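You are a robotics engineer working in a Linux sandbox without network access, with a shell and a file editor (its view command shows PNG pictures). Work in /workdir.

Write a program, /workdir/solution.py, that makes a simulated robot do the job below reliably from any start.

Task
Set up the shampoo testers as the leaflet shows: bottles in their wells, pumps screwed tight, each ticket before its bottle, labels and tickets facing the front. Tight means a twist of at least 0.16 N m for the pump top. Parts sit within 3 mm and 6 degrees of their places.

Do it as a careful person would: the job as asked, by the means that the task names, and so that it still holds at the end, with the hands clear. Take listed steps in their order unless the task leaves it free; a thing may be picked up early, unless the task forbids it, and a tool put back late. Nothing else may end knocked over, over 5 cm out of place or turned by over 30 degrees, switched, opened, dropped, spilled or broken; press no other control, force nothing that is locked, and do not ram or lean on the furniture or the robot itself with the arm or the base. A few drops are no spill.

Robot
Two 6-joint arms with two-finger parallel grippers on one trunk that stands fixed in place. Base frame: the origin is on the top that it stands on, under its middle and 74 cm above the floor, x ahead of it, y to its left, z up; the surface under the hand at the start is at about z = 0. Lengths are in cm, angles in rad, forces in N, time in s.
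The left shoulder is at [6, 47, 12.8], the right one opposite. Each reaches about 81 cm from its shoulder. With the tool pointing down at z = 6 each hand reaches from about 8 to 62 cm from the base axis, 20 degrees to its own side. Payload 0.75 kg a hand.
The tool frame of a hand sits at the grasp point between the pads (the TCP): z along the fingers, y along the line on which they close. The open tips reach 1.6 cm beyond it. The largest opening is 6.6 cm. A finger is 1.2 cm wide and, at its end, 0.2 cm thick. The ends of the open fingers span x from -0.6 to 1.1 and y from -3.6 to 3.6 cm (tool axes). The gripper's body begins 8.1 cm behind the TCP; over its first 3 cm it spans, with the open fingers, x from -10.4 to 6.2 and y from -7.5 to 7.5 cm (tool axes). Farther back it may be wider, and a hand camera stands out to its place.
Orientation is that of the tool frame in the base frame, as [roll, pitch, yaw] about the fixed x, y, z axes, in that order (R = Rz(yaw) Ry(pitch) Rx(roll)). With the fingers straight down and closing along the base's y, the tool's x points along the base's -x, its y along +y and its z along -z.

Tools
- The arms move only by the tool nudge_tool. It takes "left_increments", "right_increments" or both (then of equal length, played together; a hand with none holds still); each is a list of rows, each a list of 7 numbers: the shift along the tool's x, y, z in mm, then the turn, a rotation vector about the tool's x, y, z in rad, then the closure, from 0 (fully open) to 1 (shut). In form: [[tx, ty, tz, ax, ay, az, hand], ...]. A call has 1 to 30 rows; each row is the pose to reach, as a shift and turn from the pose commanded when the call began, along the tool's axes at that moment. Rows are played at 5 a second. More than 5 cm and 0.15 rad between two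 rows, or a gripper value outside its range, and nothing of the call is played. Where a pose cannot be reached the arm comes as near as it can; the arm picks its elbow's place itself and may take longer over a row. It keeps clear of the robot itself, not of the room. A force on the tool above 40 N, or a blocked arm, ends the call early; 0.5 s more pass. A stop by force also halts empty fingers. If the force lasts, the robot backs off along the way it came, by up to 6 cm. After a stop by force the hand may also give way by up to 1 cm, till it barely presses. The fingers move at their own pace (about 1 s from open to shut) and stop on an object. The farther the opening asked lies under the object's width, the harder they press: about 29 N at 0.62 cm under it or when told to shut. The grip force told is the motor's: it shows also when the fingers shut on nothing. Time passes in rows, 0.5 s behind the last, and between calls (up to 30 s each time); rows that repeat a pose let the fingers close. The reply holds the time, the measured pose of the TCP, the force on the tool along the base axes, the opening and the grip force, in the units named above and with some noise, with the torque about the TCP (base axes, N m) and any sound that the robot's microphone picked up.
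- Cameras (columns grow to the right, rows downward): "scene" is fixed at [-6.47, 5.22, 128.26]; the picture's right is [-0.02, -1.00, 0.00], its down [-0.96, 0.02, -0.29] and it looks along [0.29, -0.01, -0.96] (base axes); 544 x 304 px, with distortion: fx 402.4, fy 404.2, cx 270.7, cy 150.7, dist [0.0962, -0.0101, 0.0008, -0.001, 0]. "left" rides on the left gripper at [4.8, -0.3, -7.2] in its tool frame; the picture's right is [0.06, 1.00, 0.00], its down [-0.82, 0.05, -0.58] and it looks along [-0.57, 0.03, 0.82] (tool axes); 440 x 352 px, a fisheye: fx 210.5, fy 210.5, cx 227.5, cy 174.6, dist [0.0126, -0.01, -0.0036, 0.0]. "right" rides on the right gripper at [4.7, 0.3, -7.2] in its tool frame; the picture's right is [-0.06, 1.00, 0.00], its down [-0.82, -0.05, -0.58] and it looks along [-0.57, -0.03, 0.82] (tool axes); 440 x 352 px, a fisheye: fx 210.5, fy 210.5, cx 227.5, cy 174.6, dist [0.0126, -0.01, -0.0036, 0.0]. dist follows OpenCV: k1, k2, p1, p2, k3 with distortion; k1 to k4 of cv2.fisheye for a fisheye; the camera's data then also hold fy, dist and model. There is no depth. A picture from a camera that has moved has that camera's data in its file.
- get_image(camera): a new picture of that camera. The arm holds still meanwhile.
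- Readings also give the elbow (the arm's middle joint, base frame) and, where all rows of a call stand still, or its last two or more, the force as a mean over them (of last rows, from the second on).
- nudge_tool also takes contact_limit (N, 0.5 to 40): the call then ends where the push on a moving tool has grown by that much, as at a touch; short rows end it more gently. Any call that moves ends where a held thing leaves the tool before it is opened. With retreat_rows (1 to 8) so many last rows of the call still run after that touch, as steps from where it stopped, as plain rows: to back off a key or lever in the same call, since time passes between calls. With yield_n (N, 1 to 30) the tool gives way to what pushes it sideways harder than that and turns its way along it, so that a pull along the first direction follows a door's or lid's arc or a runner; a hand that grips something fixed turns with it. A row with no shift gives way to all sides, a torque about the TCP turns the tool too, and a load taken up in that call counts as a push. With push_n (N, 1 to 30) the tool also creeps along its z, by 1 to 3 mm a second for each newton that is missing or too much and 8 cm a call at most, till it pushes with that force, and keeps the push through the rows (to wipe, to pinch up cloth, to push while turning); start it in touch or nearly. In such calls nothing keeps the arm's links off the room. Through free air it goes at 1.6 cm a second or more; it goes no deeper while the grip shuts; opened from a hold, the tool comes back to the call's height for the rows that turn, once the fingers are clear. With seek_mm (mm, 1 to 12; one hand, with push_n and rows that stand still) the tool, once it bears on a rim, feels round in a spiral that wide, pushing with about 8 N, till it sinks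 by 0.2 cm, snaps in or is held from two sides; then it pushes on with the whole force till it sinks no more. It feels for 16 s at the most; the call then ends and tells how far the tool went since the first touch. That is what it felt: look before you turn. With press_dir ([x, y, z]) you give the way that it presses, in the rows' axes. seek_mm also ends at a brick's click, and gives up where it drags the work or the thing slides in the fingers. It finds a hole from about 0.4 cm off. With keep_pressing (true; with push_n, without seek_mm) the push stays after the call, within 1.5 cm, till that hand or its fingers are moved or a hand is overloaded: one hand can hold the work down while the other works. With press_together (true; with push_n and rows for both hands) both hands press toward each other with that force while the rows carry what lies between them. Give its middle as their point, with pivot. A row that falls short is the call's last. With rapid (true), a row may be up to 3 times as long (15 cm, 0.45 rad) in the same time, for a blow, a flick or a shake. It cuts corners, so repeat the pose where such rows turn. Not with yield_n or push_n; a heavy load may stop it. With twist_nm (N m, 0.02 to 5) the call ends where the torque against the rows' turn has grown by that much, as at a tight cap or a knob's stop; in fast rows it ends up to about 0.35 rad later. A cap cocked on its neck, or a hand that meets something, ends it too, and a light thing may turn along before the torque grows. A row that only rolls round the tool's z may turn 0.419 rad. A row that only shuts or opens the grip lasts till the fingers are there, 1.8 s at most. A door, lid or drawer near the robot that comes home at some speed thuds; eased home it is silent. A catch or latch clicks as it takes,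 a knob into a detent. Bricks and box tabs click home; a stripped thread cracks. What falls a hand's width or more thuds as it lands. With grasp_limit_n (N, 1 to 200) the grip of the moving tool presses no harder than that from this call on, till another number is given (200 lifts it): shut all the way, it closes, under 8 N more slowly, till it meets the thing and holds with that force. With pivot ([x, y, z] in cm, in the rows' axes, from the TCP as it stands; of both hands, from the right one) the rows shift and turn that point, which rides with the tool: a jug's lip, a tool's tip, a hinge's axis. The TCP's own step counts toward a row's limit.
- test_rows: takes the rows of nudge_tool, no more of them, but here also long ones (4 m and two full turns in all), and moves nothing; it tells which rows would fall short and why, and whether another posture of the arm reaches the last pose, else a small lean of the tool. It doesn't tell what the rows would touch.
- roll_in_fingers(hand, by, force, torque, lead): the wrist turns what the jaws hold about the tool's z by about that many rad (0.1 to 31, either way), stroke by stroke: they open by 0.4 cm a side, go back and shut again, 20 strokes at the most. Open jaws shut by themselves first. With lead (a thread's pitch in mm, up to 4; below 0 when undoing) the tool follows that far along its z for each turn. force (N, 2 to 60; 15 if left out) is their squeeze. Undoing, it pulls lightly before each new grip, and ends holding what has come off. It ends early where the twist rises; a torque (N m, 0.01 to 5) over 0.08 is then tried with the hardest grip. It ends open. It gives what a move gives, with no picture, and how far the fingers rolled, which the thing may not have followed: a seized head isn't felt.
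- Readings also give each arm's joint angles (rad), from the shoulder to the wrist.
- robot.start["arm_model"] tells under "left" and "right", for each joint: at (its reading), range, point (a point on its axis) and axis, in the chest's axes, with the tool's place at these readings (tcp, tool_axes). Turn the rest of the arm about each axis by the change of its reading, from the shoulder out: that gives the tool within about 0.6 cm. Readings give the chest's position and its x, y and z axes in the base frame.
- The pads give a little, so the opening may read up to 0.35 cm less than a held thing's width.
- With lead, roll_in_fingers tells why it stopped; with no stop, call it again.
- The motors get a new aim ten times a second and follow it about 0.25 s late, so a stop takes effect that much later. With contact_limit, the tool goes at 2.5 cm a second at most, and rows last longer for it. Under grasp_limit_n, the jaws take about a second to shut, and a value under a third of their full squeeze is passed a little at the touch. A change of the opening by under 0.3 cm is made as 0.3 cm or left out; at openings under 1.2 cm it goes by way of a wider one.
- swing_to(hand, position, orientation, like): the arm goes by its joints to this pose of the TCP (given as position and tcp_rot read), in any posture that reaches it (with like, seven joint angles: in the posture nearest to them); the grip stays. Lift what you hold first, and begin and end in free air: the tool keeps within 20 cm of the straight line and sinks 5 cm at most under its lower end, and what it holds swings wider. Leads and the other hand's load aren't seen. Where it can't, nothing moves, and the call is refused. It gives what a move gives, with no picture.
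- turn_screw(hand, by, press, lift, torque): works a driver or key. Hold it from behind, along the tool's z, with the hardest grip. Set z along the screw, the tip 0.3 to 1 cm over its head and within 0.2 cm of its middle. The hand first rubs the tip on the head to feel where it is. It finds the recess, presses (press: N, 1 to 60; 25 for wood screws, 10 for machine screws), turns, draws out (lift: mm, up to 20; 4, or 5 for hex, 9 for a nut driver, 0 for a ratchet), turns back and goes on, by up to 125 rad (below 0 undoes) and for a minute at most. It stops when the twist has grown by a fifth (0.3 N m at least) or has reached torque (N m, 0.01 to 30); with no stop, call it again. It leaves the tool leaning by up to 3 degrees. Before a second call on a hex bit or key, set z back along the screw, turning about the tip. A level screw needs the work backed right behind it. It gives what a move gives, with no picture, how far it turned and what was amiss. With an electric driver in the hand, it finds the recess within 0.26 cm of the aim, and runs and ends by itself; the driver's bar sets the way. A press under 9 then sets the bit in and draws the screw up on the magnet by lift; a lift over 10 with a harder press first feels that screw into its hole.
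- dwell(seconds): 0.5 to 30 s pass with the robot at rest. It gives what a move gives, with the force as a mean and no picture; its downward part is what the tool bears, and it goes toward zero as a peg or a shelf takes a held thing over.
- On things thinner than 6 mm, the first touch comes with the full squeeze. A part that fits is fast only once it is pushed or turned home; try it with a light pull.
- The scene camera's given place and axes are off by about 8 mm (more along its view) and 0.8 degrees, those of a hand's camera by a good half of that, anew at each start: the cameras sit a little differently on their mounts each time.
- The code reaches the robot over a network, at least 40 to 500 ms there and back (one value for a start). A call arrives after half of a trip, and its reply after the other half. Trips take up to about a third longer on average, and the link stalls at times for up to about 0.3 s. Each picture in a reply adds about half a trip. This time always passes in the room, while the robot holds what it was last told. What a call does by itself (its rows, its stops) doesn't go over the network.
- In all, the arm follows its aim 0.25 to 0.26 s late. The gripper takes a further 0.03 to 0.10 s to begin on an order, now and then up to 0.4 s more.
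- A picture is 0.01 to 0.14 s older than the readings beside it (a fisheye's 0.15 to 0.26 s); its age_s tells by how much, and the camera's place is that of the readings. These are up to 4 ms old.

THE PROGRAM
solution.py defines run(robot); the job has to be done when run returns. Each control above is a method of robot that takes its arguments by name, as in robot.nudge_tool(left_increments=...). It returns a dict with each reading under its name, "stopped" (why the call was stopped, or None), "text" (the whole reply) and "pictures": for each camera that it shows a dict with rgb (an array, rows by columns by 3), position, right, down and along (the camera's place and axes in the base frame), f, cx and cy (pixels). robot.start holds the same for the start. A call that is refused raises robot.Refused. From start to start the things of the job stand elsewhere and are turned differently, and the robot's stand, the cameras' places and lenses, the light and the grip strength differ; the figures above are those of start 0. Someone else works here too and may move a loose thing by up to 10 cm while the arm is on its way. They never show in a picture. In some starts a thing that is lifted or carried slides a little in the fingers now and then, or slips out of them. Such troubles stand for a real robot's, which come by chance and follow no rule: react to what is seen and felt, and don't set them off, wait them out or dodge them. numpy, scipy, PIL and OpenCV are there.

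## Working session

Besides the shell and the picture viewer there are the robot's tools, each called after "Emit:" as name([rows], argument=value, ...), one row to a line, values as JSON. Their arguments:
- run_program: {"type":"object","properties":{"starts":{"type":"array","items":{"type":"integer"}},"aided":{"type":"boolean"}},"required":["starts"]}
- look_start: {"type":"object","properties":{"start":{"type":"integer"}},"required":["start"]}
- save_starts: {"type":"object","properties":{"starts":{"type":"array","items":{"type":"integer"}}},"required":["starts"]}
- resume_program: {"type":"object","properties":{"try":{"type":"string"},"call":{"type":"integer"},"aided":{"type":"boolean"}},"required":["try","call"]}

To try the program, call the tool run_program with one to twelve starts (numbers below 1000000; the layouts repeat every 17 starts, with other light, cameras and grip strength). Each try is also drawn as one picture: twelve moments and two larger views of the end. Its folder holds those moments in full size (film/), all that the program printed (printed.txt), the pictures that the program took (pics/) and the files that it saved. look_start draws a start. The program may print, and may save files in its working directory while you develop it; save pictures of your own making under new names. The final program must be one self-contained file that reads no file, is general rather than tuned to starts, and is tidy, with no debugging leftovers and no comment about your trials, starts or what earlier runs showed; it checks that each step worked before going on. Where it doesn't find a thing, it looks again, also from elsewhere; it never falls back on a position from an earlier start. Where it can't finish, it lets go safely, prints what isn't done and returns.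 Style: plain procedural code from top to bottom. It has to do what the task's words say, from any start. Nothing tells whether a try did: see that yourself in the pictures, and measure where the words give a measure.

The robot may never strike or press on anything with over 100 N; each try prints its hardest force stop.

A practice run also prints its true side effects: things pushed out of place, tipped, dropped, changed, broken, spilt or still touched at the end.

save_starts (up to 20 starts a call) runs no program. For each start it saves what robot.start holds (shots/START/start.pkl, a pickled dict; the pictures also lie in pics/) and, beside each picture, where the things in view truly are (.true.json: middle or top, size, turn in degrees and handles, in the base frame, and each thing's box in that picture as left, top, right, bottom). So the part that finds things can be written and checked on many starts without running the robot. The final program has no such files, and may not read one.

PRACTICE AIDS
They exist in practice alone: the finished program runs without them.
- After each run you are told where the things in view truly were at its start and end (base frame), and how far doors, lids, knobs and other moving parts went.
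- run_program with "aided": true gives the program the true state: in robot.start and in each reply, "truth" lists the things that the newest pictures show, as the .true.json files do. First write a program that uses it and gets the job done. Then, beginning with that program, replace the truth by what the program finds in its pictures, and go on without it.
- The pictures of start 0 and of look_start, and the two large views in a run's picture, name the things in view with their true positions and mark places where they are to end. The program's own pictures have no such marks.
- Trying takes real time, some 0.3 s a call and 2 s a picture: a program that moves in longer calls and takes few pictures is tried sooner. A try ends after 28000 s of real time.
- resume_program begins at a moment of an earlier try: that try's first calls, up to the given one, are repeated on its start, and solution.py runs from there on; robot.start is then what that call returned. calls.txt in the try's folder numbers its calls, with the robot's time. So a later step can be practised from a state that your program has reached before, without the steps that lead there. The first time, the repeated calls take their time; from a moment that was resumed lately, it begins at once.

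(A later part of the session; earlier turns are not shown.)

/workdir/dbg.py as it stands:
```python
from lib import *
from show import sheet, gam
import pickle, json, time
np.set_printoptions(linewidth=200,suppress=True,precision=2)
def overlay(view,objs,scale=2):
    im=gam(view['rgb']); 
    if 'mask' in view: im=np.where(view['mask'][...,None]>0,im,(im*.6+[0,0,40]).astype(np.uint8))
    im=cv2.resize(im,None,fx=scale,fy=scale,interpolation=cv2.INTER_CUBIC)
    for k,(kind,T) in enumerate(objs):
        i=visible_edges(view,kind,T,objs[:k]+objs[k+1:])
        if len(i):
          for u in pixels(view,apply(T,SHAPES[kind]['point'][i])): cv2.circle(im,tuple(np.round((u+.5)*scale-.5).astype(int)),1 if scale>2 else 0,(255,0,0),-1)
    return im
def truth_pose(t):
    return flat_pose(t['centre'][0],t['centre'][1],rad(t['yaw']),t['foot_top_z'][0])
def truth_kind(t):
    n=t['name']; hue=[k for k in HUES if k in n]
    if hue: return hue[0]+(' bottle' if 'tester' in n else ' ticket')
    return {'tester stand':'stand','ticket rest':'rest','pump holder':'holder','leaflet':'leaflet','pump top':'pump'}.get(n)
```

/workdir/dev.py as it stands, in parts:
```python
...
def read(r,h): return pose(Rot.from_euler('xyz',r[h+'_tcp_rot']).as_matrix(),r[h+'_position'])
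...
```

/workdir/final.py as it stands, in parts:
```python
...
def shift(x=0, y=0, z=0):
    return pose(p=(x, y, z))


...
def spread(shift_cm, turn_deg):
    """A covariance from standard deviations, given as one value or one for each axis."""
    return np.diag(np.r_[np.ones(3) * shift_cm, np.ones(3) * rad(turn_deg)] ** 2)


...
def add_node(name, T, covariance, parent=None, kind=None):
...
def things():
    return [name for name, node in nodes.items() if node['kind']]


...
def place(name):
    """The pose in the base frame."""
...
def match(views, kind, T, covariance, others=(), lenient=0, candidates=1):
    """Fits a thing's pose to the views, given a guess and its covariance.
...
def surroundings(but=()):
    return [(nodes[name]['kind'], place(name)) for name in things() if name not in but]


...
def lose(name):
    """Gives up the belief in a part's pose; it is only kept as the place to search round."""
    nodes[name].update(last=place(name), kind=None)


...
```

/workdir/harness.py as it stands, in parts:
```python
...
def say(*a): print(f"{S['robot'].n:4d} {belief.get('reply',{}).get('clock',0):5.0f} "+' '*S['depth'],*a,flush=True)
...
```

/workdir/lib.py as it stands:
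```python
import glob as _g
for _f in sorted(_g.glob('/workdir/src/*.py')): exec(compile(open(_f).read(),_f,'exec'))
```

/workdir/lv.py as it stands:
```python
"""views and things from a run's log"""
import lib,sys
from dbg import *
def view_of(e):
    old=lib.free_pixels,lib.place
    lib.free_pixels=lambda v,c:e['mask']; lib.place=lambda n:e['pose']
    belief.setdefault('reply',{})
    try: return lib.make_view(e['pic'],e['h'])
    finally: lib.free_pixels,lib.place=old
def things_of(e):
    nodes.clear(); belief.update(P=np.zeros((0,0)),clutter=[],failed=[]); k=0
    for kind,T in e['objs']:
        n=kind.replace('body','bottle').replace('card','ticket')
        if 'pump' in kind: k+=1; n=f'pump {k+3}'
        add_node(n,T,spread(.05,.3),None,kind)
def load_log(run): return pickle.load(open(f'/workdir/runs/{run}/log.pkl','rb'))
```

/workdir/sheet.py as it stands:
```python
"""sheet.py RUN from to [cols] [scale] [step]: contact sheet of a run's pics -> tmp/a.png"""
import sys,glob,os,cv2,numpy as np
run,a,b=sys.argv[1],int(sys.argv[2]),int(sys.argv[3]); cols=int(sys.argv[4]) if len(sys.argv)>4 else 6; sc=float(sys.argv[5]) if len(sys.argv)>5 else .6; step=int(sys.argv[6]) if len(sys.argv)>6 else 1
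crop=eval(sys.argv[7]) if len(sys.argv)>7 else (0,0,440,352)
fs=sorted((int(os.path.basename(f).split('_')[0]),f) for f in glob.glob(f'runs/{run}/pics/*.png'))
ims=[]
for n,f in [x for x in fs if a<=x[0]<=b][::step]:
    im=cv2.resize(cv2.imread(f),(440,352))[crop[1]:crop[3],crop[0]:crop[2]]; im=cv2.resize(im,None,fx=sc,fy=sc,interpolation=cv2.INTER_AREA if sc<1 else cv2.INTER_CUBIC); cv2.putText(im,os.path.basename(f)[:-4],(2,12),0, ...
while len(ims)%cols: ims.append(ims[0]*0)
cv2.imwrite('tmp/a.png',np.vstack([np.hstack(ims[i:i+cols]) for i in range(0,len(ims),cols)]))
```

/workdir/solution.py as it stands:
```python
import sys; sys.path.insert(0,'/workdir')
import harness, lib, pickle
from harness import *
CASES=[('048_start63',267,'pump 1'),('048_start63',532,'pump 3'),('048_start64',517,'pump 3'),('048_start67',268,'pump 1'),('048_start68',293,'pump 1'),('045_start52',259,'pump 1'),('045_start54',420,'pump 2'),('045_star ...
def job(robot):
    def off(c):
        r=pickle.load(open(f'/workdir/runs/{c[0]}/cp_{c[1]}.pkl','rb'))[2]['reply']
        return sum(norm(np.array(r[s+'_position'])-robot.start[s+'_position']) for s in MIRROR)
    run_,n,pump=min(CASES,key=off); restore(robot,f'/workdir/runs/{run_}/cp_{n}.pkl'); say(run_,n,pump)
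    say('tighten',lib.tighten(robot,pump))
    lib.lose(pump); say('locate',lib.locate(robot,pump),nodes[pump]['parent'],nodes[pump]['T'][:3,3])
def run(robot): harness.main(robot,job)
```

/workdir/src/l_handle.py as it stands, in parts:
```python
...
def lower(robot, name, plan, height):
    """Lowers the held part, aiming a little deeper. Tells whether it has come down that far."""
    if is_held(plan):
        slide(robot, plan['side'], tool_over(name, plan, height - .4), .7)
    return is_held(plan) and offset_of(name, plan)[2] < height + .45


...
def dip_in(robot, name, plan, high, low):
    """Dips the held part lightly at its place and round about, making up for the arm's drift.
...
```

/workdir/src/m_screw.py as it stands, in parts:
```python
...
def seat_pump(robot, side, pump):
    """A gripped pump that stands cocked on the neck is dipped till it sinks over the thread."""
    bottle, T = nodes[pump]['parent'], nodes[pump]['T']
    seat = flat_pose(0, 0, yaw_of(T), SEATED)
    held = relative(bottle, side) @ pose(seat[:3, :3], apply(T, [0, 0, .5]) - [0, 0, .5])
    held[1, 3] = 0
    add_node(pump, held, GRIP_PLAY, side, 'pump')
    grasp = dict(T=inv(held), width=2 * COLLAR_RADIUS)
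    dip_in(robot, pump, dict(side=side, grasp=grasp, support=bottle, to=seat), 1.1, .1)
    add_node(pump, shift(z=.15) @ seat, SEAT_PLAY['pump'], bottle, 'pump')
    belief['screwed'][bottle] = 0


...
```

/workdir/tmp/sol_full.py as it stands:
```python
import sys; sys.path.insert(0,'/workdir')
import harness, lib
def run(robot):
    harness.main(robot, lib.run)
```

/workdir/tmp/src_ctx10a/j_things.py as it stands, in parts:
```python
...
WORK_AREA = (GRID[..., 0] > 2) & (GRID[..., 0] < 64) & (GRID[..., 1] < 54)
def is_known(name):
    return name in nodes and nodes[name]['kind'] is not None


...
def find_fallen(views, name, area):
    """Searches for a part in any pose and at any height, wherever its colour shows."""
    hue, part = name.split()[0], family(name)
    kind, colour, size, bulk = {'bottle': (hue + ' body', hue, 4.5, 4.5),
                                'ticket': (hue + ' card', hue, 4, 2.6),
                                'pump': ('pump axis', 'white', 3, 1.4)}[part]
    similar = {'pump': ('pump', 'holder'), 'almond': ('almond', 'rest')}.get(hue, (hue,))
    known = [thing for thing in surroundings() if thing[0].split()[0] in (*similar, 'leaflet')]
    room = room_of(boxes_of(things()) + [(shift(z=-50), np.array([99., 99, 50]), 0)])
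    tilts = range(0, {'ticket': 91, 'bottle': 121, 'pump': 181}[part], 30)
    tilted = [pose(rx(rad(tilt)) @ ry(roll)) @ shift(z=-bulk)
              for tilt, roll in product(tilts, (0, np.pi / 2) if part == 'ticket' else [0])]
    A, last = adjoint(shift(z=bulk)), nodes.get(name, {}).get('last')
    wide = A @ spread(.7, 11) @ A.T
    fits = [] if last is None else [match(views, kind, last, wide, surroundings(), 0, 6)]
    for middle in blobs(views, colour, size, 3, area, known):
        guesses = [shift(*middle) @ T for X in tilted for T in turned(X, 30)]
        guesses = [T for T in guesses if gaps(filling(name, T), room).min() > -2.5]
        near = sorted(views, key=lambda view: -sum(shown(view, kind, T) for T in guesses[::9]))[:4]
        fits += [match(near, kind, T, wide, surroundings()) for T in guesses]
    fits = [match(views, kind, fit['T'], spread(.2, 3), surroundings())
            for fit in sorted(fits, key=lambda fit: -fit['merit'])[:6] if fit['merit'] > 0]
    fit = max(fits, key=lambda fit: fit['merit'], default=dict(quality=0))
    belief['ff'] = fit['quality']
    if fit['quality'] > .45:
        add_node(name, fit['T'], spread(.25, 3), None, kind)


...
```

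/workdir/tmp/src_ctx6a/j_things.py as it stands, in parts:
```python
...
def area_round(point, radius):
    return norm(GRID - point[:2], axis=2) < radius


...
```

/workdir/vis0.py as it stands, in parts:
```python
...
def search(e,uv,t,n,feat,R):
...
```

```bash
cd /workdir && sed -n '100,111p;130,141p;226,250p' runs/048_start75/printed.txt | cut -c1-110; cat > t41.py <<'E'
from lv import *
def test(run,idx):
    L=load_log(run); things_of(L[idx[-1]]); V=[view_of(L[i]) for i in idx]
    pumps=[n for n in things() if 'pump' in n]
    for h in HUES:
        B=place(h+' bottle'); on=[p for p in pumps if norm((place(p)-B)[:2,3])<1]
        print(run,h,'has' if on else '-',end=' ')
        for len_ in (0,.6):
            f=match(V,'pump axis',B@shift(z=SEATED),spread((.1,.1,.5),(3,3,FIXED)),surroundings(on),len_,3); print(f"{f['quality']:.2f}/{f['amount']:.0f} z{f['T'][2,3]-.8:.1f}",end='  ')
        print()
import sys
test('050_start63',range(13,18))
L=open('runs/048_start75/printed.txt').read().split('\n')
import re
for a in (104,134,231): test('048_start75',[int(re.search(r'look#(\d+)',l).group(1)) for l in L[a:a+5]])
E
python t41.py
```

```text
 253   598    lower 1.2 -> True 0.84 Fz 1.2
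 254   600    lower 0 -> True -0.42 Fz 1.3
 259   606    look#46 stand:85/176 pump 1:35/44! est[-0.00 0.00 10.05 yaw-46 tilt0] 
 262   610    look#47 stand:86/148 pump 1:50/33! est[0.00 0.00 10.05 yaw-46 tilt0] 
 262   610    lose pump 1 -> None 
 265   614   look#48 stand:75/146 
 268   620   look#49 stand:82/146 
 271   626   look#50 stand:73/134 
 274   631   look#51 stand:81/185 
 277   638   look#52 stand:83/194 
 277   638   recheck_fixtures  -> None 
 277   638   find_fallen pump 1 True 0.92 [37.56 23.34  4.98] [ 0.91 -0.41  0.03] (57s)
 320   757    STOP nudge_tool stopped in row 8 (left hand): the held thing left the tool; the commanded pose i
 321   762    go_to failed left [34.73 27.6  22.91] q [ 1.13 -0.16  2.59 -2.02  1.36  2.39]
 321   762   put_down -> False 
 321   762   let_go left 4.60
 323   765    lose pump 1 -> None 
 327   771   look#62 stand:85/170 
 330   776   look#63 stand:74/112 
 334   788   look#64 stand:90/130 
 338   800   look#65 stand:86/204 
 341   804   look#66 stand:88/163 
 341   804   recheck_fixtures  -> None 
 341   804   find_fallen pump 1 True 0.80 [49.27 36.25  1.62] [-0.38 -0.93 -0.03] (46s)
 584  1337   put_down pump 3 <right tilt70 w3.1 c2.0 final>
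 585  1337    STOP nudge_tool stopped in row 9 (right hand): the held thing left the tool; the commanded pose 
 586  1341    go_to failed right [35.31  9.83 23.28] q [ 1.38  0.97  0.41 -1.16  1.46  1.31]
 586  1341   put_down -> False 
 586  1341   let_go right 4.60
 588  1344    lose pump 3 -> None 
 592  1350   look#110 
 595  1357   look#111 stand:88/39 
 598  1364   look#112 
 602  1376   look#113 
 605  1382   look#114 
 605  1382   recheck_fixtures  -> None 
 605  1382   find_fallen pump 3 False 0.44 (35s)
 605  1382   find pump 3 -> True (7s)
 605  1382   study pump 3
 608  1418    look#115 pump 3:90/45 
 612  1430    look#116 pump 3:95/60~0.3,22 
 612  1430   plan_move pump 3 almond bottle -> <right tilt80 w3.1 c1.8 final> (6s)
 612  1430   pick_up pump 3 <right tilt80 w3.1 c1.8 final>
 616  1446    look#117 pump 3:86/126~0.3,4 
 619  1449    look#118 pump 3:90/136 
 626  1459    look#119 pump 3:85/96 
 626  1459   put_down pump 3 <right tilt80 w3.1 c1.8 final>
 630  1470    look#120 pump 3:85/96 almond b:0/0! est[9.57 1.77 22.89 yaw123 tilt1] 
 636  1477    look#121 pump 3:83/97 almond b:0/0! est[9.59 1.82 19.99 yaw122 tilt0] 
050_start63 fig has 0.53/34 z9.3  0.74/35 z9.3  
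050_start63 olive has 0.70/91 z9.4  0.83/90 z9.4  
050_start63 almond - 0.52/101 z9.4  0.85/100 z9.3  
048_start75 fig - 0.19/127 z9.9  0.34/125 z9.8  
048_start75 olive - 0.15/58 z11.1  0.36/64 z9.5  
048_start75 almond - 0.25/21 z8.3  0.10/22 z9.1  
048_start75 fig - 0.06/34 z10.2  0.17/35 z9.6  
048_start75 olive - 0.18/86 z11.1  0.31/61 z8.7  
048_start75 almond - 0.31/43 z8.0  0.37/37 z7.8  
048_start75 fig has 0.37/9 z9.7  0.60/9 z9.7  
048_start75 olive has 0.50/10 z9.6  0.71/10 z9.6  
048_start75 almond - 0.31/12 z10.2  0.29/12 z9.9  
```

```bash
cd /workdir && python - <<'E'
s=open('src/j_things.py').read()
s=s.replace("""    wide = A @ spread(.7, 11) @ A.T
    fits = [] if last is None else [match(views, kind, last, wide, surroundings(), 0, 6)]
""","""    wide, lenient = A @ spread(.7, 11) @ A.T, .6 * (part == 'pump')
    fits = [] if last is None else [match(views, kind, last, wide, surroundings(), lenient, 6)]
""").replace("""    fits = [match(views, kind, fit['T'], spread(.2, 3), surroundings())
            for fit in sorted""","""    fits = [match(views, kind, fit['T'], spread(.2, 3), surroundings(), lenient)
            for fit in sorted""").replace("""    if fit['quality'] > .45:
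        add_node(name, fit['T'], spread(.25, 3), None, kind)""","""    if fit['quality'] > (.55 if lenient else .45):
        add_node(name, fit['T'], spread(.25, 3), None, kind)""")
open('src/j_things.py','w').write(s)
E
cat > t42.py <<'E'
from lv import *
import re,time
def test(run,line):
    P=open(f'runs/{run}/printed.txt').read().split('\n'); idx=[int(re.search(r'look#(\d+)',l).group(1)) for l in P[line:line+5]]
    L=load_log(run); now=[T for k,T in L[idx[-1]]['objs'] if 'pump' in k]
    last=[T for k,T in L[idx[0]-1]['objs'] if 'pump' in k and all(norm((T-X)[:3,3])>1 for X in now)][0]
    things_of(L[idx[-1]]); V=[view_of(L[i]) for i in idx]
    add_node('pump 1',last,spread(.1,1),None,'pump'); lose('pump 1'); t=time.time()
    find_fallen(V,'pump 1',WORK_AREA&area_round(last[:3,3],20)); print(run,belief['ff'],is_known('pump 1'),place('pump 1')[:3,3].round(1),place('pump 1')[:3,2].round(2),round(time.time()-t),'| was',P[line+6][12:],flush=True)
P=open('runs/050_start63/printed.txt').read().split('\n'); test('050_start63',[i for i,l in enumerate(P) if 'lose pump' in l][0]+1)
for a in (104,134,231): test('048_start75',a)
test('045_start59',120)
E
python t42.py
```

```text
050_start63 0.8666043351072219 True [ 35.  -11.1  10.1] [0.   0.02 1.  ] 39 | was find_fallen pump 3 True 0.54 [ 34.97 -11.06  10.15] [0.   0.01 1.  ] (27s)
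048_start75 0.9234153577365197 True [37.6 23.3  5. ] [ 0.91 -0.41  0.03] 57 | was  find_fallen pump 1 True 0.92 [37.56 23.34  4.98] [ 0.91 -0.41  0.03] (57s)
048_start75 0.8350927478640207 True [49.3 36.2  1.6] [-0.38 -0.93 -0.03] 24 | was  find_fallen pump 1 True 0.80 [49.27 36.25  1.62] [-0.38 -0.93 -0.03] (46s)
048_start75 0.8789134898140524 True [ 17.2 -21.9   1.5] [-0.52  0.85 -0.01] 61 | was  find_fallen pump 3 False 0.44 (35s)
045_start59 0.8226046153375953 True [34.9 19.5 12. ] [0.41 0.35 0.84] 35 | was  find_fallen pump 1 True 0.73 [34.84 19.45 12.04] [0.41 0.35 0.84] (30s)
```

Emit:
resume_program(try="045_start54", call=420, aided=true)

```text
start 54: the program ran to its end; ended at 1131 s after 119 calls; force stops 0; side effects: none; picture: runs/051_start54/film.png
truly, at the start (base frame, cm): tester stand middle [28.2, 2.8, 1.7], turned -92.0 degrees; wild fig tester middle [42.9, 15.8, 5.3], turned -74.0 degrees; wild fig ticket middle [15.3, -0.9, 3.1], turned -89.0 degrees; olive leaf tester middle [41.7, 28.6, 5.3], turned -145.0 degrees; olive leaf ticket middle [15.4, -8.4, 3.1], turned -89.0 degrees; almond tester middle [31.2, 24.1, 5.3], turned -12.0 degrees; almond ticket middle [15.2, 6.6, 3.1], turned -89.0 degrees; pump top middle [43.1, -7.9, 1.3], turned -36.0 degrees; pump top middle [44.5, 3.5, 2.3], turned 72.0 degrees; pump top middle [17.5, -25.1, 1.3], turned -68.0 degrees; pump holder middle [24.9, -22.7, 4.9], turned -106.0 degrees; ticket rest middle [15.3, -0.9, 1.1], turned -89.0 degrees; lane divider middle [31.5, 42.0, 5.9], turned 0.0 degrees; leaflet middle [58.4, 5.6, 13.3], turned -91.0 degrees; divider rest middle [31.5, 42.0, 1.5], turned 0.0 degrees; new bud box middle [31.8, 53.2, 3.8], turned -93.0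 degrees
truly, at the end (base frame, cm): tester stand middle [28.2, 2.8, 1.7], turned -92.0 degrees; wild fig tester middle [30.2, 12.3, 6.1], turned -92.0 degrees; wild fig ticket middle [15.3, -0.9, 3.1], turned -89.0 degrees; olive leaf tester middle [29.9, 2.9, 6.1], turned -92.0 degrees; olive leaf ticket middle [15.4, -8.4, 3.1], turned -89.0 degrees; almond tester middle [29.7, -6.8, 6.1], turned -92.0 degrees; almond ticket middle [15.2, 6.6, 3.1], turned -89.0 degrees; pump top middle [29.6, 11.9, 7.6], turned -53.0 degrees; pump top middle [30.4, 2.3, 7.6], turned 35.0 degrees; pump top middle [17.5, -25.1, 1.3], turned -68.0 degrees; ticket rest middle [15.3, -0.9, 1.1], turned -89.0 degrees; leaflet middle [58.4, 5.6, 13.3], turned -91.0 degrees; pump holder middle [24.9, -22.7, 4.9], turned -106.0 degrees; lane divider middle [31.5, 42.0, 5.9], turned 0.0 degrees; divider rest middle [31.5, 42.0, 1.5], turned 0.0 degrees; new bud box middle [31.8, 53.2, 3.8], turned -93.0 degrees
rue[yaw127 top13.4 tilt0]
 509  1040  tighten True
 509  1040  lose pump 2 -> None 
 512  1044  look#13 stand:84/250 
 515  1050  look#14 stand:81/163 
 518  1056  look#15 stand:91/230 
 522  1065  look#16 stand:73/159 
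 525  1070  look#17 stand:75/160 
 525  1070  recheck_fixtures  -> None 
 525  1070  find_fallen pump 2 True 0.79 [29.73  3.05 10.17] [0. 0. 1.] (26s)
 525  1070  study pump 2
 528  1100   look#18 stand:85/260 pump 2:89/24 
 532  1111   look#19 stand:80/119 pump 2:88/23 
 535  1119   look#20 stand:80/178 pump 2:89/23 
 538  1128   look#21 stand:88/196 pump 2:95/22 
 538  1128  confirm pump 2 -> True (35s)
 538  1128  locate pump 2 -> True (36s)
 538  1128  locate True olive bottle [ 0.05 -0.02  9.3 ]
VERDICT FAIL 1128s 539 calls fb 0.1/0/0 ft 15.9/3/0! fp 13.4 ob 0.2/0/0 ot 14.0/3/0! op 13.4 ab 0.1/0/0 at 15.4/3/0! ap None!
settles 11 err pct [0.17 0.24 0.29 0.35] calls 0.5 {'left': array([ 5., 12.,  8.,  2.,  2.,  8.]), 'right': array([ 4., 11.,  9.,  3.,  2.,  6.])}
```

Emit:
resume_program(try="045_start52", call=259, aided=true)

```text
start 52: the program ran to its end; ended at 946 s after 123 calls; force stops 0; side effects: none; picture: runs/052_start52/film.png
truly, at the start (base frame, cm): tester stand middle [40.1, 8.1, 1.7], turned 77.0 degrees; wild fig tester middle [34.6, 30.2, 5.3], turned 113.0 degrees; wild fig ticket middle [20.1, 13.1, 3.1], turned -63.0 degrees; olive leaf tester middle [44.0, 33.2, 5.3], turned -127.0 degrees; olive leaf ticket middle [23.5, 6.4, 3.1], turned -63.0 degrees; almond tester middle [17.8, 30.8, 5.3], turned 14.0 degrees; almond ticket middle [16.7, 19.8, 3.1], turned -63.0 degrees; pump top middle [13.1, -19.8, 1.3], turned -58.0 degrees; pump top middle [47.2, -19.5, 1.3], turned -93.0 degrees; pump top middle [17.8, -16.6, 1.3], turned -179.0 degrees; pump holder middle [27.8, -18.7, 4.9], turned -85.0 degrees; lane divider middle [36.5, 47.0, 5.9], turned 0.0 degrees; ticket rest middle [20.1, 13.1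, 1.1], turned -63.0 degrees; divider rest middle [36.5, 47.0, 1.5], turned 0.0 degrees; leaflet middle [64.7, 12.3, 13.3], turned -93.0 degrees; new bud box middle [28.0, 58.2, 3.8], turned 86.0 degrees
truly, at the end (base frame, cm): tester stand middle [40.1, 8.1, 1.7], turned 77.0 degrees; wild fig tester middle [36.2, -0.7, 6.1], turned 77.0 degrees; wild fig ticket middle [20.1, 13.1, 3.1], turned -63.0 degrees; olive leaf tester middle [38.3, 8.5, 6.1], turned 77.0 degrees; olive leaf ticket middle [23.5, 6.4, 3.1], turned -63.0 degrees; almond tester middle [40.6, 17.8, 6.1], turned 77.0 degrees; almond ticket middle [16.7, 19.8, 3.1], turned -63.0 degrees; pump top middle [13.1, -19.8, 1.3], turned -58.0 degrees; pump top middle [36.4, -0.1, 7.6], turned 161.0 degrees; pump top middle [17.8, -16.6, 1.3], turned -179.0 degrees; ticket rest middle [20.1, 13.1, 1.1], turned -63.0 degrees; leaflet middle [64.7, 12.3, 13.3], turned -93.0 degrees; pump holder middle [27.8, -18.7, 4.9], turned -85.0 degrees; lane divider middle [36.5, 47.0, 5.9], turned 0.0 degrees; divider rest middle [36.5, 47.0, 1.5], turned 0.0 degrees
[-0.02  0.    9.34] yaw85 sum12.4 true[yaw84 top13.4 tilt0]
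 356   856  tighten True
 356   856  lose pump 1 -> None 
 359   860  look#13 stand:82/219 
 362   866  look#14 stand:93/174 
 365   873  look#15 stand:95/138 
 369   884  look#16 stand:85/183 
 372   890  look#17 stand:78/157 
 372   890  recheck_fixtures  -> None 
 372   890  find_fallen pump 1 True 0.82 [35.88 -0.85 10.16] [0.   0.02 1.  ] (42s)
 372   890  study pump 1
 375   926   look#18 stand:80/125 pump 1:44/29! 
 378   934   look#19 stand:82/135 pump 1:84/23 
 381   941   look#20 stand:81/179 pump 1:84/23 
 381   941  confirm pump 1 -> True (46s)
 381   941  locate pump 1 -> True (48s)
 381   941  locate True fig bottle [ 0.01 -0.04  9.34]
VERDICT FAIL 941s 382 calls fb 0.1/0/0 ft 27.1/-140/0! fp 13.4 ob 0.1/0/0 ot 21.2/-140/0! op None! ab 0.1/0/0 at 30.3/-140/0! ap None!
settles 11 err pct [0.13 0.21 0.25 0.31] calls 1.2 {'left': array([ 5., 11.,  6.,  3.,  2.,  4.]), 'right': array([ 6., 15.,  8.,  3.,  4.,  4.])}
```

Emit:
resume_program(try="045_start60", call=449, aided=true)

```text
start 60: the program ran to its end; ended at 1154 s after 110 calls; force stops 0; side effects: none; picture: runs/053_start60/film.png
truly, at the start (base frame, cm): tester stand middle [30.7, 18.4, 1.7], turned -97.0 degrees; wild fig tester middle [28.4, 46.9, 5.3], turned -95.0 degrees; wild fig ticket middle [13.2, 21.1, 3.1], turned -67.0 degrees; olive leaf tester middle [43.3, 40.7, 5.3], turned -147.0 degrees; olive leaf ticket middle [16.2, 14.3, 3.1], turned -67.0 degrees; almond tester middle [19.5, 44.0, 5.3], turned -25.0 degrees; almond ticket middle [10.3, 28.0, 3.1], turned -67.0 degrees; pump top middle [24.7, 3.8, 2.0], turned 62.0 degrees; pump top middle [39.0, 4.2, 1.3], turned 103.0 degrees; pump top middle [42.1, -11.0, 1.3], turned -38.0 degrees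; lane divider middle [31.5, 57.0, 5.9], turned 0.0 degrees; divider rest middle [31.5, 57.0, 1.5], turned 0.0 degrees; ticket rest middle [13.2, 21.1, 1.1], turned -67.0 degrees; new bud box middle [23.0, 68.2, 3.8], turned 86.0 degrees; new bud box middle [31.8, 68.2, 3.8], turned -93.0 degrees; new bud box middle [40.6, 68.2, 3.8], turned -82.0 degrees
truly, at the end (base frame, cm): tester stand middle [30.7, 18.4, 1.7], turned -97.0 degrees; wild fig tester middle [33.5, 27.7, 6.1], turned -96.0 degrees; wild fig ticket middle [13.2, 21.1, 3.1], turned -67.0 degrees; olive leaf tester middle [32.5, 18.2, 6.1], turned -98.0 degrees; olive leaf ticket middle [16.2, 14.3, 3.1], turned -67.0 degrees; almond tester middle [31.4, 8.8, 6.1], turned -97.0 degrees; almond ticket middle [10.3, 28.0, 3.1], turned -67.0 degrees; pump top middle [33.8, 27.0, 7.6], turned 20.0 degrees; pump top middle [32.3, 17.5, 7.6], turned -20.0 degrees; pump top middle [42.1, -11.0, 1.3], turned -38.0 degrees; ticket rest middle [13.2, 21.1, 1.1], turned -67.0 degrees; pump holder middle [29.0, -5.3, 4.9], turned -97.0 degrees; lane divider middle [31.5, 57.0, 5.9], turned 0.0 degrees; divider rest middle [31.5, 57.0, 1.5], turned 0.0 degrees; leaflet middle [60.7, 14.4, 13.3], turned -89.0 degrees
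t0.8 yaw-1 tilt0]
 534  1069   see_nozzle True [1.35 0.54 3.  ] [0.02 0.01 9.33] yaw76 sum15.2 true[yaw77 top13.4 tilt0]
 534  1069  tighten True
 534  1069  lose pump 2 -> None 
 537  1073  look#13 stand:86/233 
 540  1077  look#14 stand:82/173 
 543  1083  look#15 stand:69/180 
 547  1092  look#16 stand:93/151 
 550  1097  look#17 stand:87/207 
 550  1097  recheck_fixtures  -> None 
 550  1097  find_fallen pump 2 True 0.77 [32.89 17.99 10.18] [-0.01 -0.01  1.  ] (49s)
 550  1097  study pump 2
 553  1134   look#18 stand:89/148 pump 2:83/26 
 558  1150   look#19 stand:87/231 pump 2:80/23 
 558  1150  confirm pump 2 -> True (53s)
 558  1150  locate pump 2 -> True (55s)
 558  1150  locate True olive bottle [-0.04  0.05  9.31]
VERDICT FAIL 1150s 559 calls fb 0.1/1/0 ft 15.9/30/0! fp 13.4 ob 0.1/-1/0 ot 11.0/30/0! op 13.4 ab 0.1/0/0 at 23.6/30/0! ap None!
settles 11 err pct [0.1  0.17 0.18 0.19] calls 0.1 {'left': array([5., 7., 6., 1., 2., 3.]), 'right': array([6., 9., 9., 2., 3., 6.])}
```

Emit:
resume_program(try="048_start68", call=293, aided=true)

```text
start 68: the program ran to its end; ended at 922 s after 110 calls; force stops 0; side effects: none; picture: runs/054_start68/film.png
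truly, at the start (base frame, cm): tester stand middle [40.1, -0.7, 1.7], turned -93.0 degrees; wild fig tester middle [33.3, 19.0, 5.3], turned -68.0 degrees; wild fig ticket middle [28.6, 0.0, 3.1], turned -93.0 degrees; olive leaf tester middle [46.2, 30.6, 5.3], turned -146.0 degrees; olive leaf ticket middle [28.2, -7.5, 3.1], turned -93.0 degrees; almond tester middle [23.0, 23.1, 5.3], turned 61.0 degrees; almond ticket middle [29.1, 7.4, 3.1], turned -93.0 degrees; pump top middle [23.0, 3.6, 1.3], turned -50.0 degrees; pump top middle [22.6, -19.7, 1.3], turned -175.0 degrees; pump top middle [29.2, -15.6, 0.8], turned 51.0 degrees; pump holder middle [39.7, -24.2, 4.9], turned -93.0 degrees; ticket rest middle [28.6, 0.0, 1.1], turned -93.0 degrees; leaflet middle [61.2, 10.6, 13.3], turned -92.0 degrees; lane divider middle [36.5, 42.0, 5.9], turned 0.0 degrees; divider rest middle [36.5, 42.0, 1.5], turned 0.0 degrees
truly, at the end (base frame, cm): tester stand middle [40.1, -0.7, 1.7], turned -93.0 degrees; wild fig tester middle [42.4, 8.7, 6.1], turned -95.0 degrees; wild fig ticket middle [28.6, 0.0, 3.1], turned -93.0 degrees; olive leaf tester middle [42.0, -0.9, 6.1], turned -93.0 degrees; olive leaf ticket middle [28.2, -7.5, 3.1], turned -93.0 degrees; almond tester middle [41.3, -10.4, 6.1], turned -93.0 degrees; almond ticket middle [29.1, 7.4, 3.1], turned -93.0 degrees; pump top middle [23.0, 3.6, 1.3], turned -50.0 degrees; pump top middle [22.5, -19.7, 1.2], turned -175.0 degrees; pump top middle [42.2, 8.0, 7.6], turned -19.0 degrees; ticket rest middle [28.6, 0.0, 1.1], turned -93.0 degrees; new bud box middle [28.0, 53.2, 3.8], turned 86.0 degrees; leaflet middle [61.2, 10.6, 13.3], turned -92.0 degrees; lane divider middle [36.5, 42.0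, 5.9], turned 0.0 degrees; new bud box middle [36.8, 53.2, 3.8], turned -93.0 degrees; divider rest middle [36.5, 42.0, 1.5], turned 0.0 degrees
w-2 tilt0]
 380   847   see_nozzle True [1.26 0.54 6.  ] [-0.03  0.05  9.3 ] yaw74 sum15.9 true[yaw74 top13.4 tilt0]
 380   847  tighten True
 380   847  lose pump 1 -> None 
 383   850  look#13 stand:85/192 
 386   857  look#14 stand:91/142 
 389   862  look#15 stand:85/133 
 393   871  look#16 stand:86/228 
 396   879  look#17 stand:74/215 
 396   879  recheck_fixtures  -> None 
 396   879  find_fallen pump 1 True 0.79 [42.26  8.67 10.08] [-0.04  0.02  1.  ] (43s)
 396   879  study pump 1
 399   914   look#18 stand:88/128 pump 1:86/18 
 402   918   look#19 stand:93/188 pump 1:98/18 
 402   918  confirm pump 1 -> True (46s)
 402   918  locate pump 1 -> True (48s)
 402   918  locate True fig bottle [0.01 0.09 9.15]
VERDICT FAIL 918s 403 calls fb 0.1/-2/0 ft 11.7/0/0! fp 13.4 ob 0.2/0/0 ot 10.2/0/0! op None! ab 0.1/0/0 at 18.3/0/0! ap None!
settles 11 err pct [0.11 0.12 0.14 0.23] calls 0.1 {'left': array([ 4., 11.,  5.,  3.,  2.,  6.]), 'right': array([ 5., 11.,  7.,  2.,  3.,  4.])}
```

```bash
cd /workdir; for d in runs/05[1-4]_*; do echo $d; grep -E 'seat_pump|dip|see_nozzle|tighten|locate|find_fallen' $d/printed.txt | sed -E 's/see_nozzle (\w+) \[[^]]*\]/nz \1/' | cut -c12-100 | awk 'NR<10 || /locate|fallen|tighten/'; done
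```

```text
runs/051_start54
 tighten pump 2
  nz True [ 0.1  -0.22 10.48] yaw120 sum0.0 true[yaw121 top14.7 tilt7]
  seat_pump left pump 2
   dip [ 0.03 -0.1   0.17] Fz 7.9
  nz True [0.01 0.   9.87] yaw-15 sum2.4 true[yaw-19 top13.8 tilt0]
  nz True [0.02 0.03 9.73] yaw168 sum5.5 true[yaw162 top13.7 tilt0]
  nz True [0.02 0.02 9.63] yaw-14 sum8.6 true[yaw-14 top13.5 tilt0]
  nz True [0.01 0.03 9.46] yaw168 sum11.7 true[yaw162 top13.4 tilt0]
  nz True [-0.    0.02  9.34] yaw126 sum12.5 true[yaw127 top13.4 tilt0]
 tighten True
 find_fallen pump 2 True 0.79 [29.73  3.05 10.17] [0. 0. 1.] (26s)
 locate pump 2 -> True (36s)
 locate True olive bottle [ 0.05 -0.02  9.3 ]
runs/052_start52
 tighten pump 1
  nz True [ 0.06 -0.1  10.52] yaw76 sum-0.1 true[yaw76 top14.7 tilt5]
  seat_pump right pump 1
   dip [-0.14  0.    0.39] Fz 5.3
  nz True [0.01 0.03 9.89] yaw-62 sum2.4 true[yaw-65 top13.8 tilt0]
  nz True [0.02 0.03 9.78] yaw116 sum5.6 true[yaw112 top13.7 tilt0]
  nz True [0.01 0.02 9.6 ] yaw-63 sum8.7 true[yaw-69 top13.5 tilt0]
  nz True [0.01 0.02 9.49] yaw115 sum11.9 true[yaw109 top13.4 tilt0]
  nz True [-0.02  0.    9.34] yaw85 sum12.4 true[yaw84 top13.4 tilt0]
 tighten True
 find_fallen pump 1 True 0.82 [35.88 -0.85 10.16] [0.   0.02 1.  ] (42s)
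 locate pump 1 -> True (48s)
 locate True fig bottle [ 0.01 -0.04  9.34]
runs/053_start60
 tighten pump 2
  nz True [ 0.1   0.26 10.54] yaw-129 sum-0.1 true[yaw-130 top14.7 tilt6]
  seat_pump left pump 2
   dip [0.05 0.03 0.29] Fz 2.4
  nz True [ 0.   -0.01  9.87] yaw42 sum3.3 true[yaw42 top13.9 tilt0]
  nz True [-0.01  0.01  9.9 ] yaw-141 sum6.5 true[yaw-142 top13.8 tilt0]
  nz True [0.02 0.02 9.69] yaw34 sum9.7 true[yaw30 top13.6 tilt0]
  nz True [0.02 0.02 9.51] yaw-152 sum13.0 true[yaw-159 top13.5 tilt0]
  nz True [0.02 0.01 9.33] yaw76 sum15.2 true[yaw77 top13.4 tilt0]
 tighten True
 find_fallen pump 2 True 0.77 [32.89 17.99 10.18] [-0.01 -0.01  1.  ] (49s)
 locate pump 2 -> True (55s)
 locate True olive bottle [-0.04  0.05  9.31]
runs/054_start68
 tighten pump 1
  nz True [ 0.   -0.02 10.44] yaw-92 sum-0.1 true[yaw-97 top14.7 tilt5]
  seat_pump left pump 1
   dip [0.05 0.03 0.63] Fz 8.5
   dip [0.04 0.06 0.39] Fz 1.7
  nz True [-0.03  0.1   9.91] yaw70 sum3.5 true[yaw68 top14.0 tilt0]
  nz True [-0.02  0.08  9.83] yaw-115 sum6.6 true[yaw-121 top13.8 tilt0]
  nz True [-0.02  0.07  9.72] yaw57 sum9.9 true[yaw51 top13.6 tilt0]
  nz True [-0.02  0.06  9.56] yaw-129 sum13.2 true[yaw-138 top13.5 tilt0]
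 tighten True
 find_fallen pump 1 True 0.79 [42.26  8.67 10.08] [-0.04  0.02  1.  ] (43s)
 locate pump 1 -> True (48s)
 locate True fig bottle [0.01 0.09 9.15]
```

```bash
cd /workdir && python - <<'E'
s=open('src/m_screw.py').read()
s=s.replace("""    grasp = dict(T=inv(held), width=2 * COLLAR_RADIUS)
    dip_in(robot, pump, dict(side=side, grasp=grasp, support=bottle, to=seat), 1.1, .1)
""","""    plan = dict(side=side, grasp=dict(T=inv(held), width=2 * COLLAR_RADIUS), support=bottle, to=seat)
    dip_in(robot, pump, plan, 1.1, .1)
    lower(robot, pump, plan, 0)
""")
open('src/m_screw.py','w').write(s)
E
python sheet.py 049_start104 74 346 10 0.36
```

```text
(no output)
```

View /workdir/tmp/a.png

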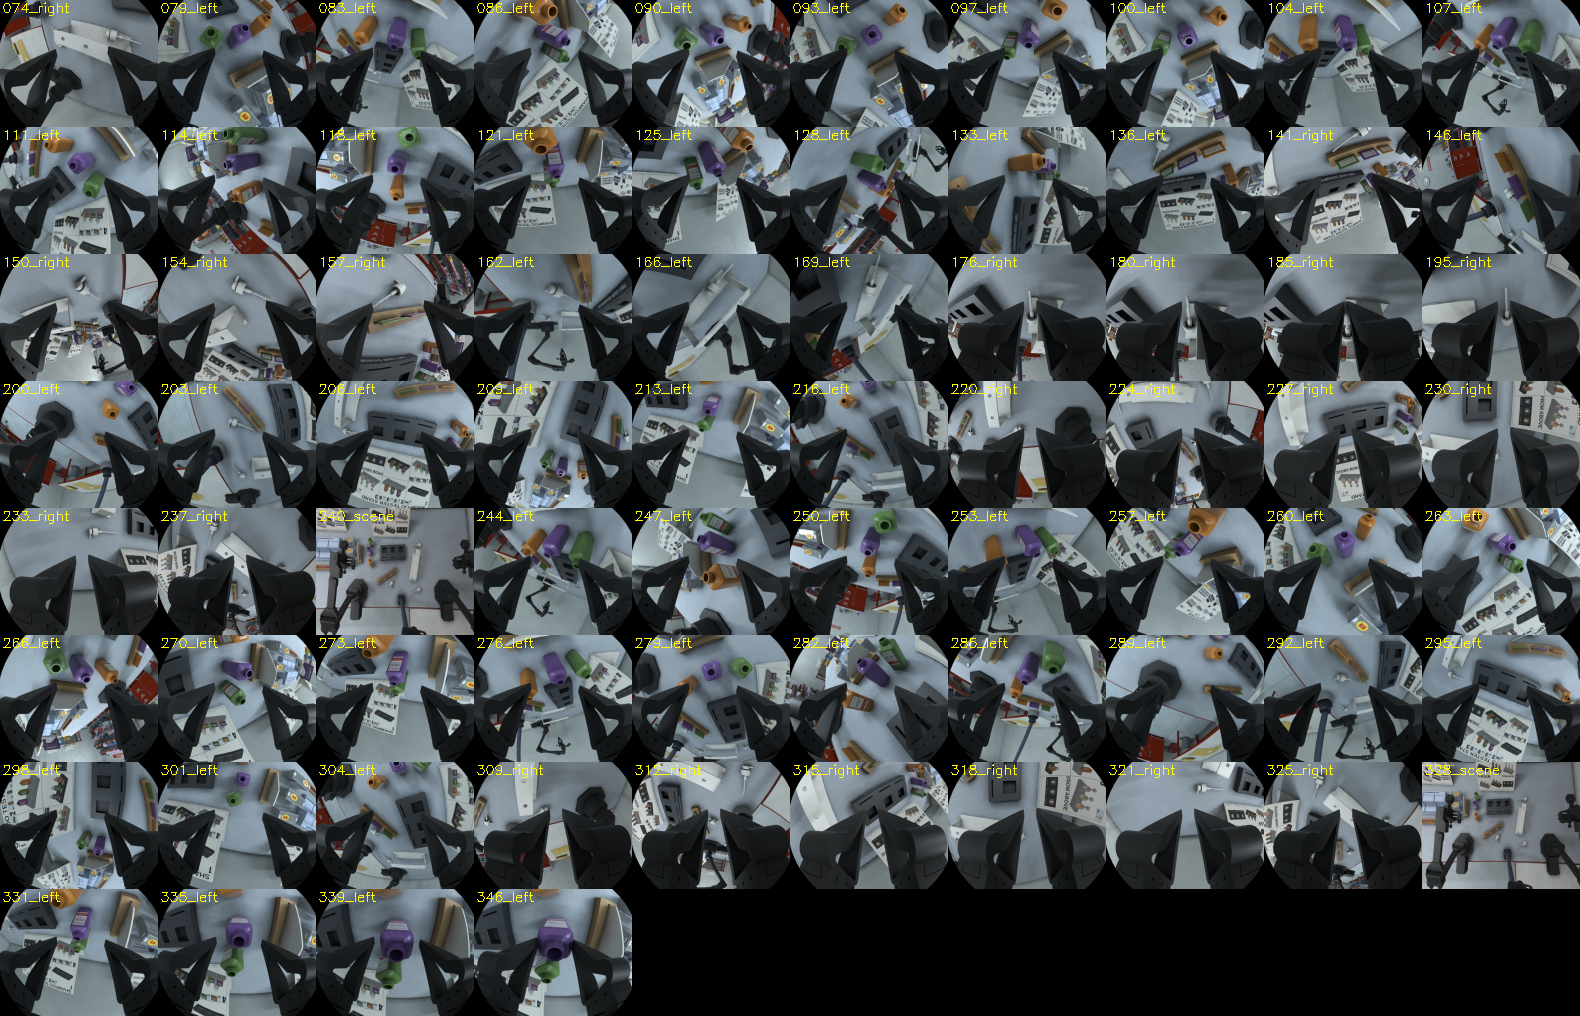

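```bash
cd /workdir && cat >> harness.py <<'E'
_fl=lib.find_label
def fl_(views,name):
    r=_fl(views,name); say('find_label',name,np.array(belief['plain']),'ok' if r else 'unclear'); return r
lib.find_label=fl_
E
cp tmp/sol_full.py solution.py; python -c "import solution"
```

```text
(no output)
```

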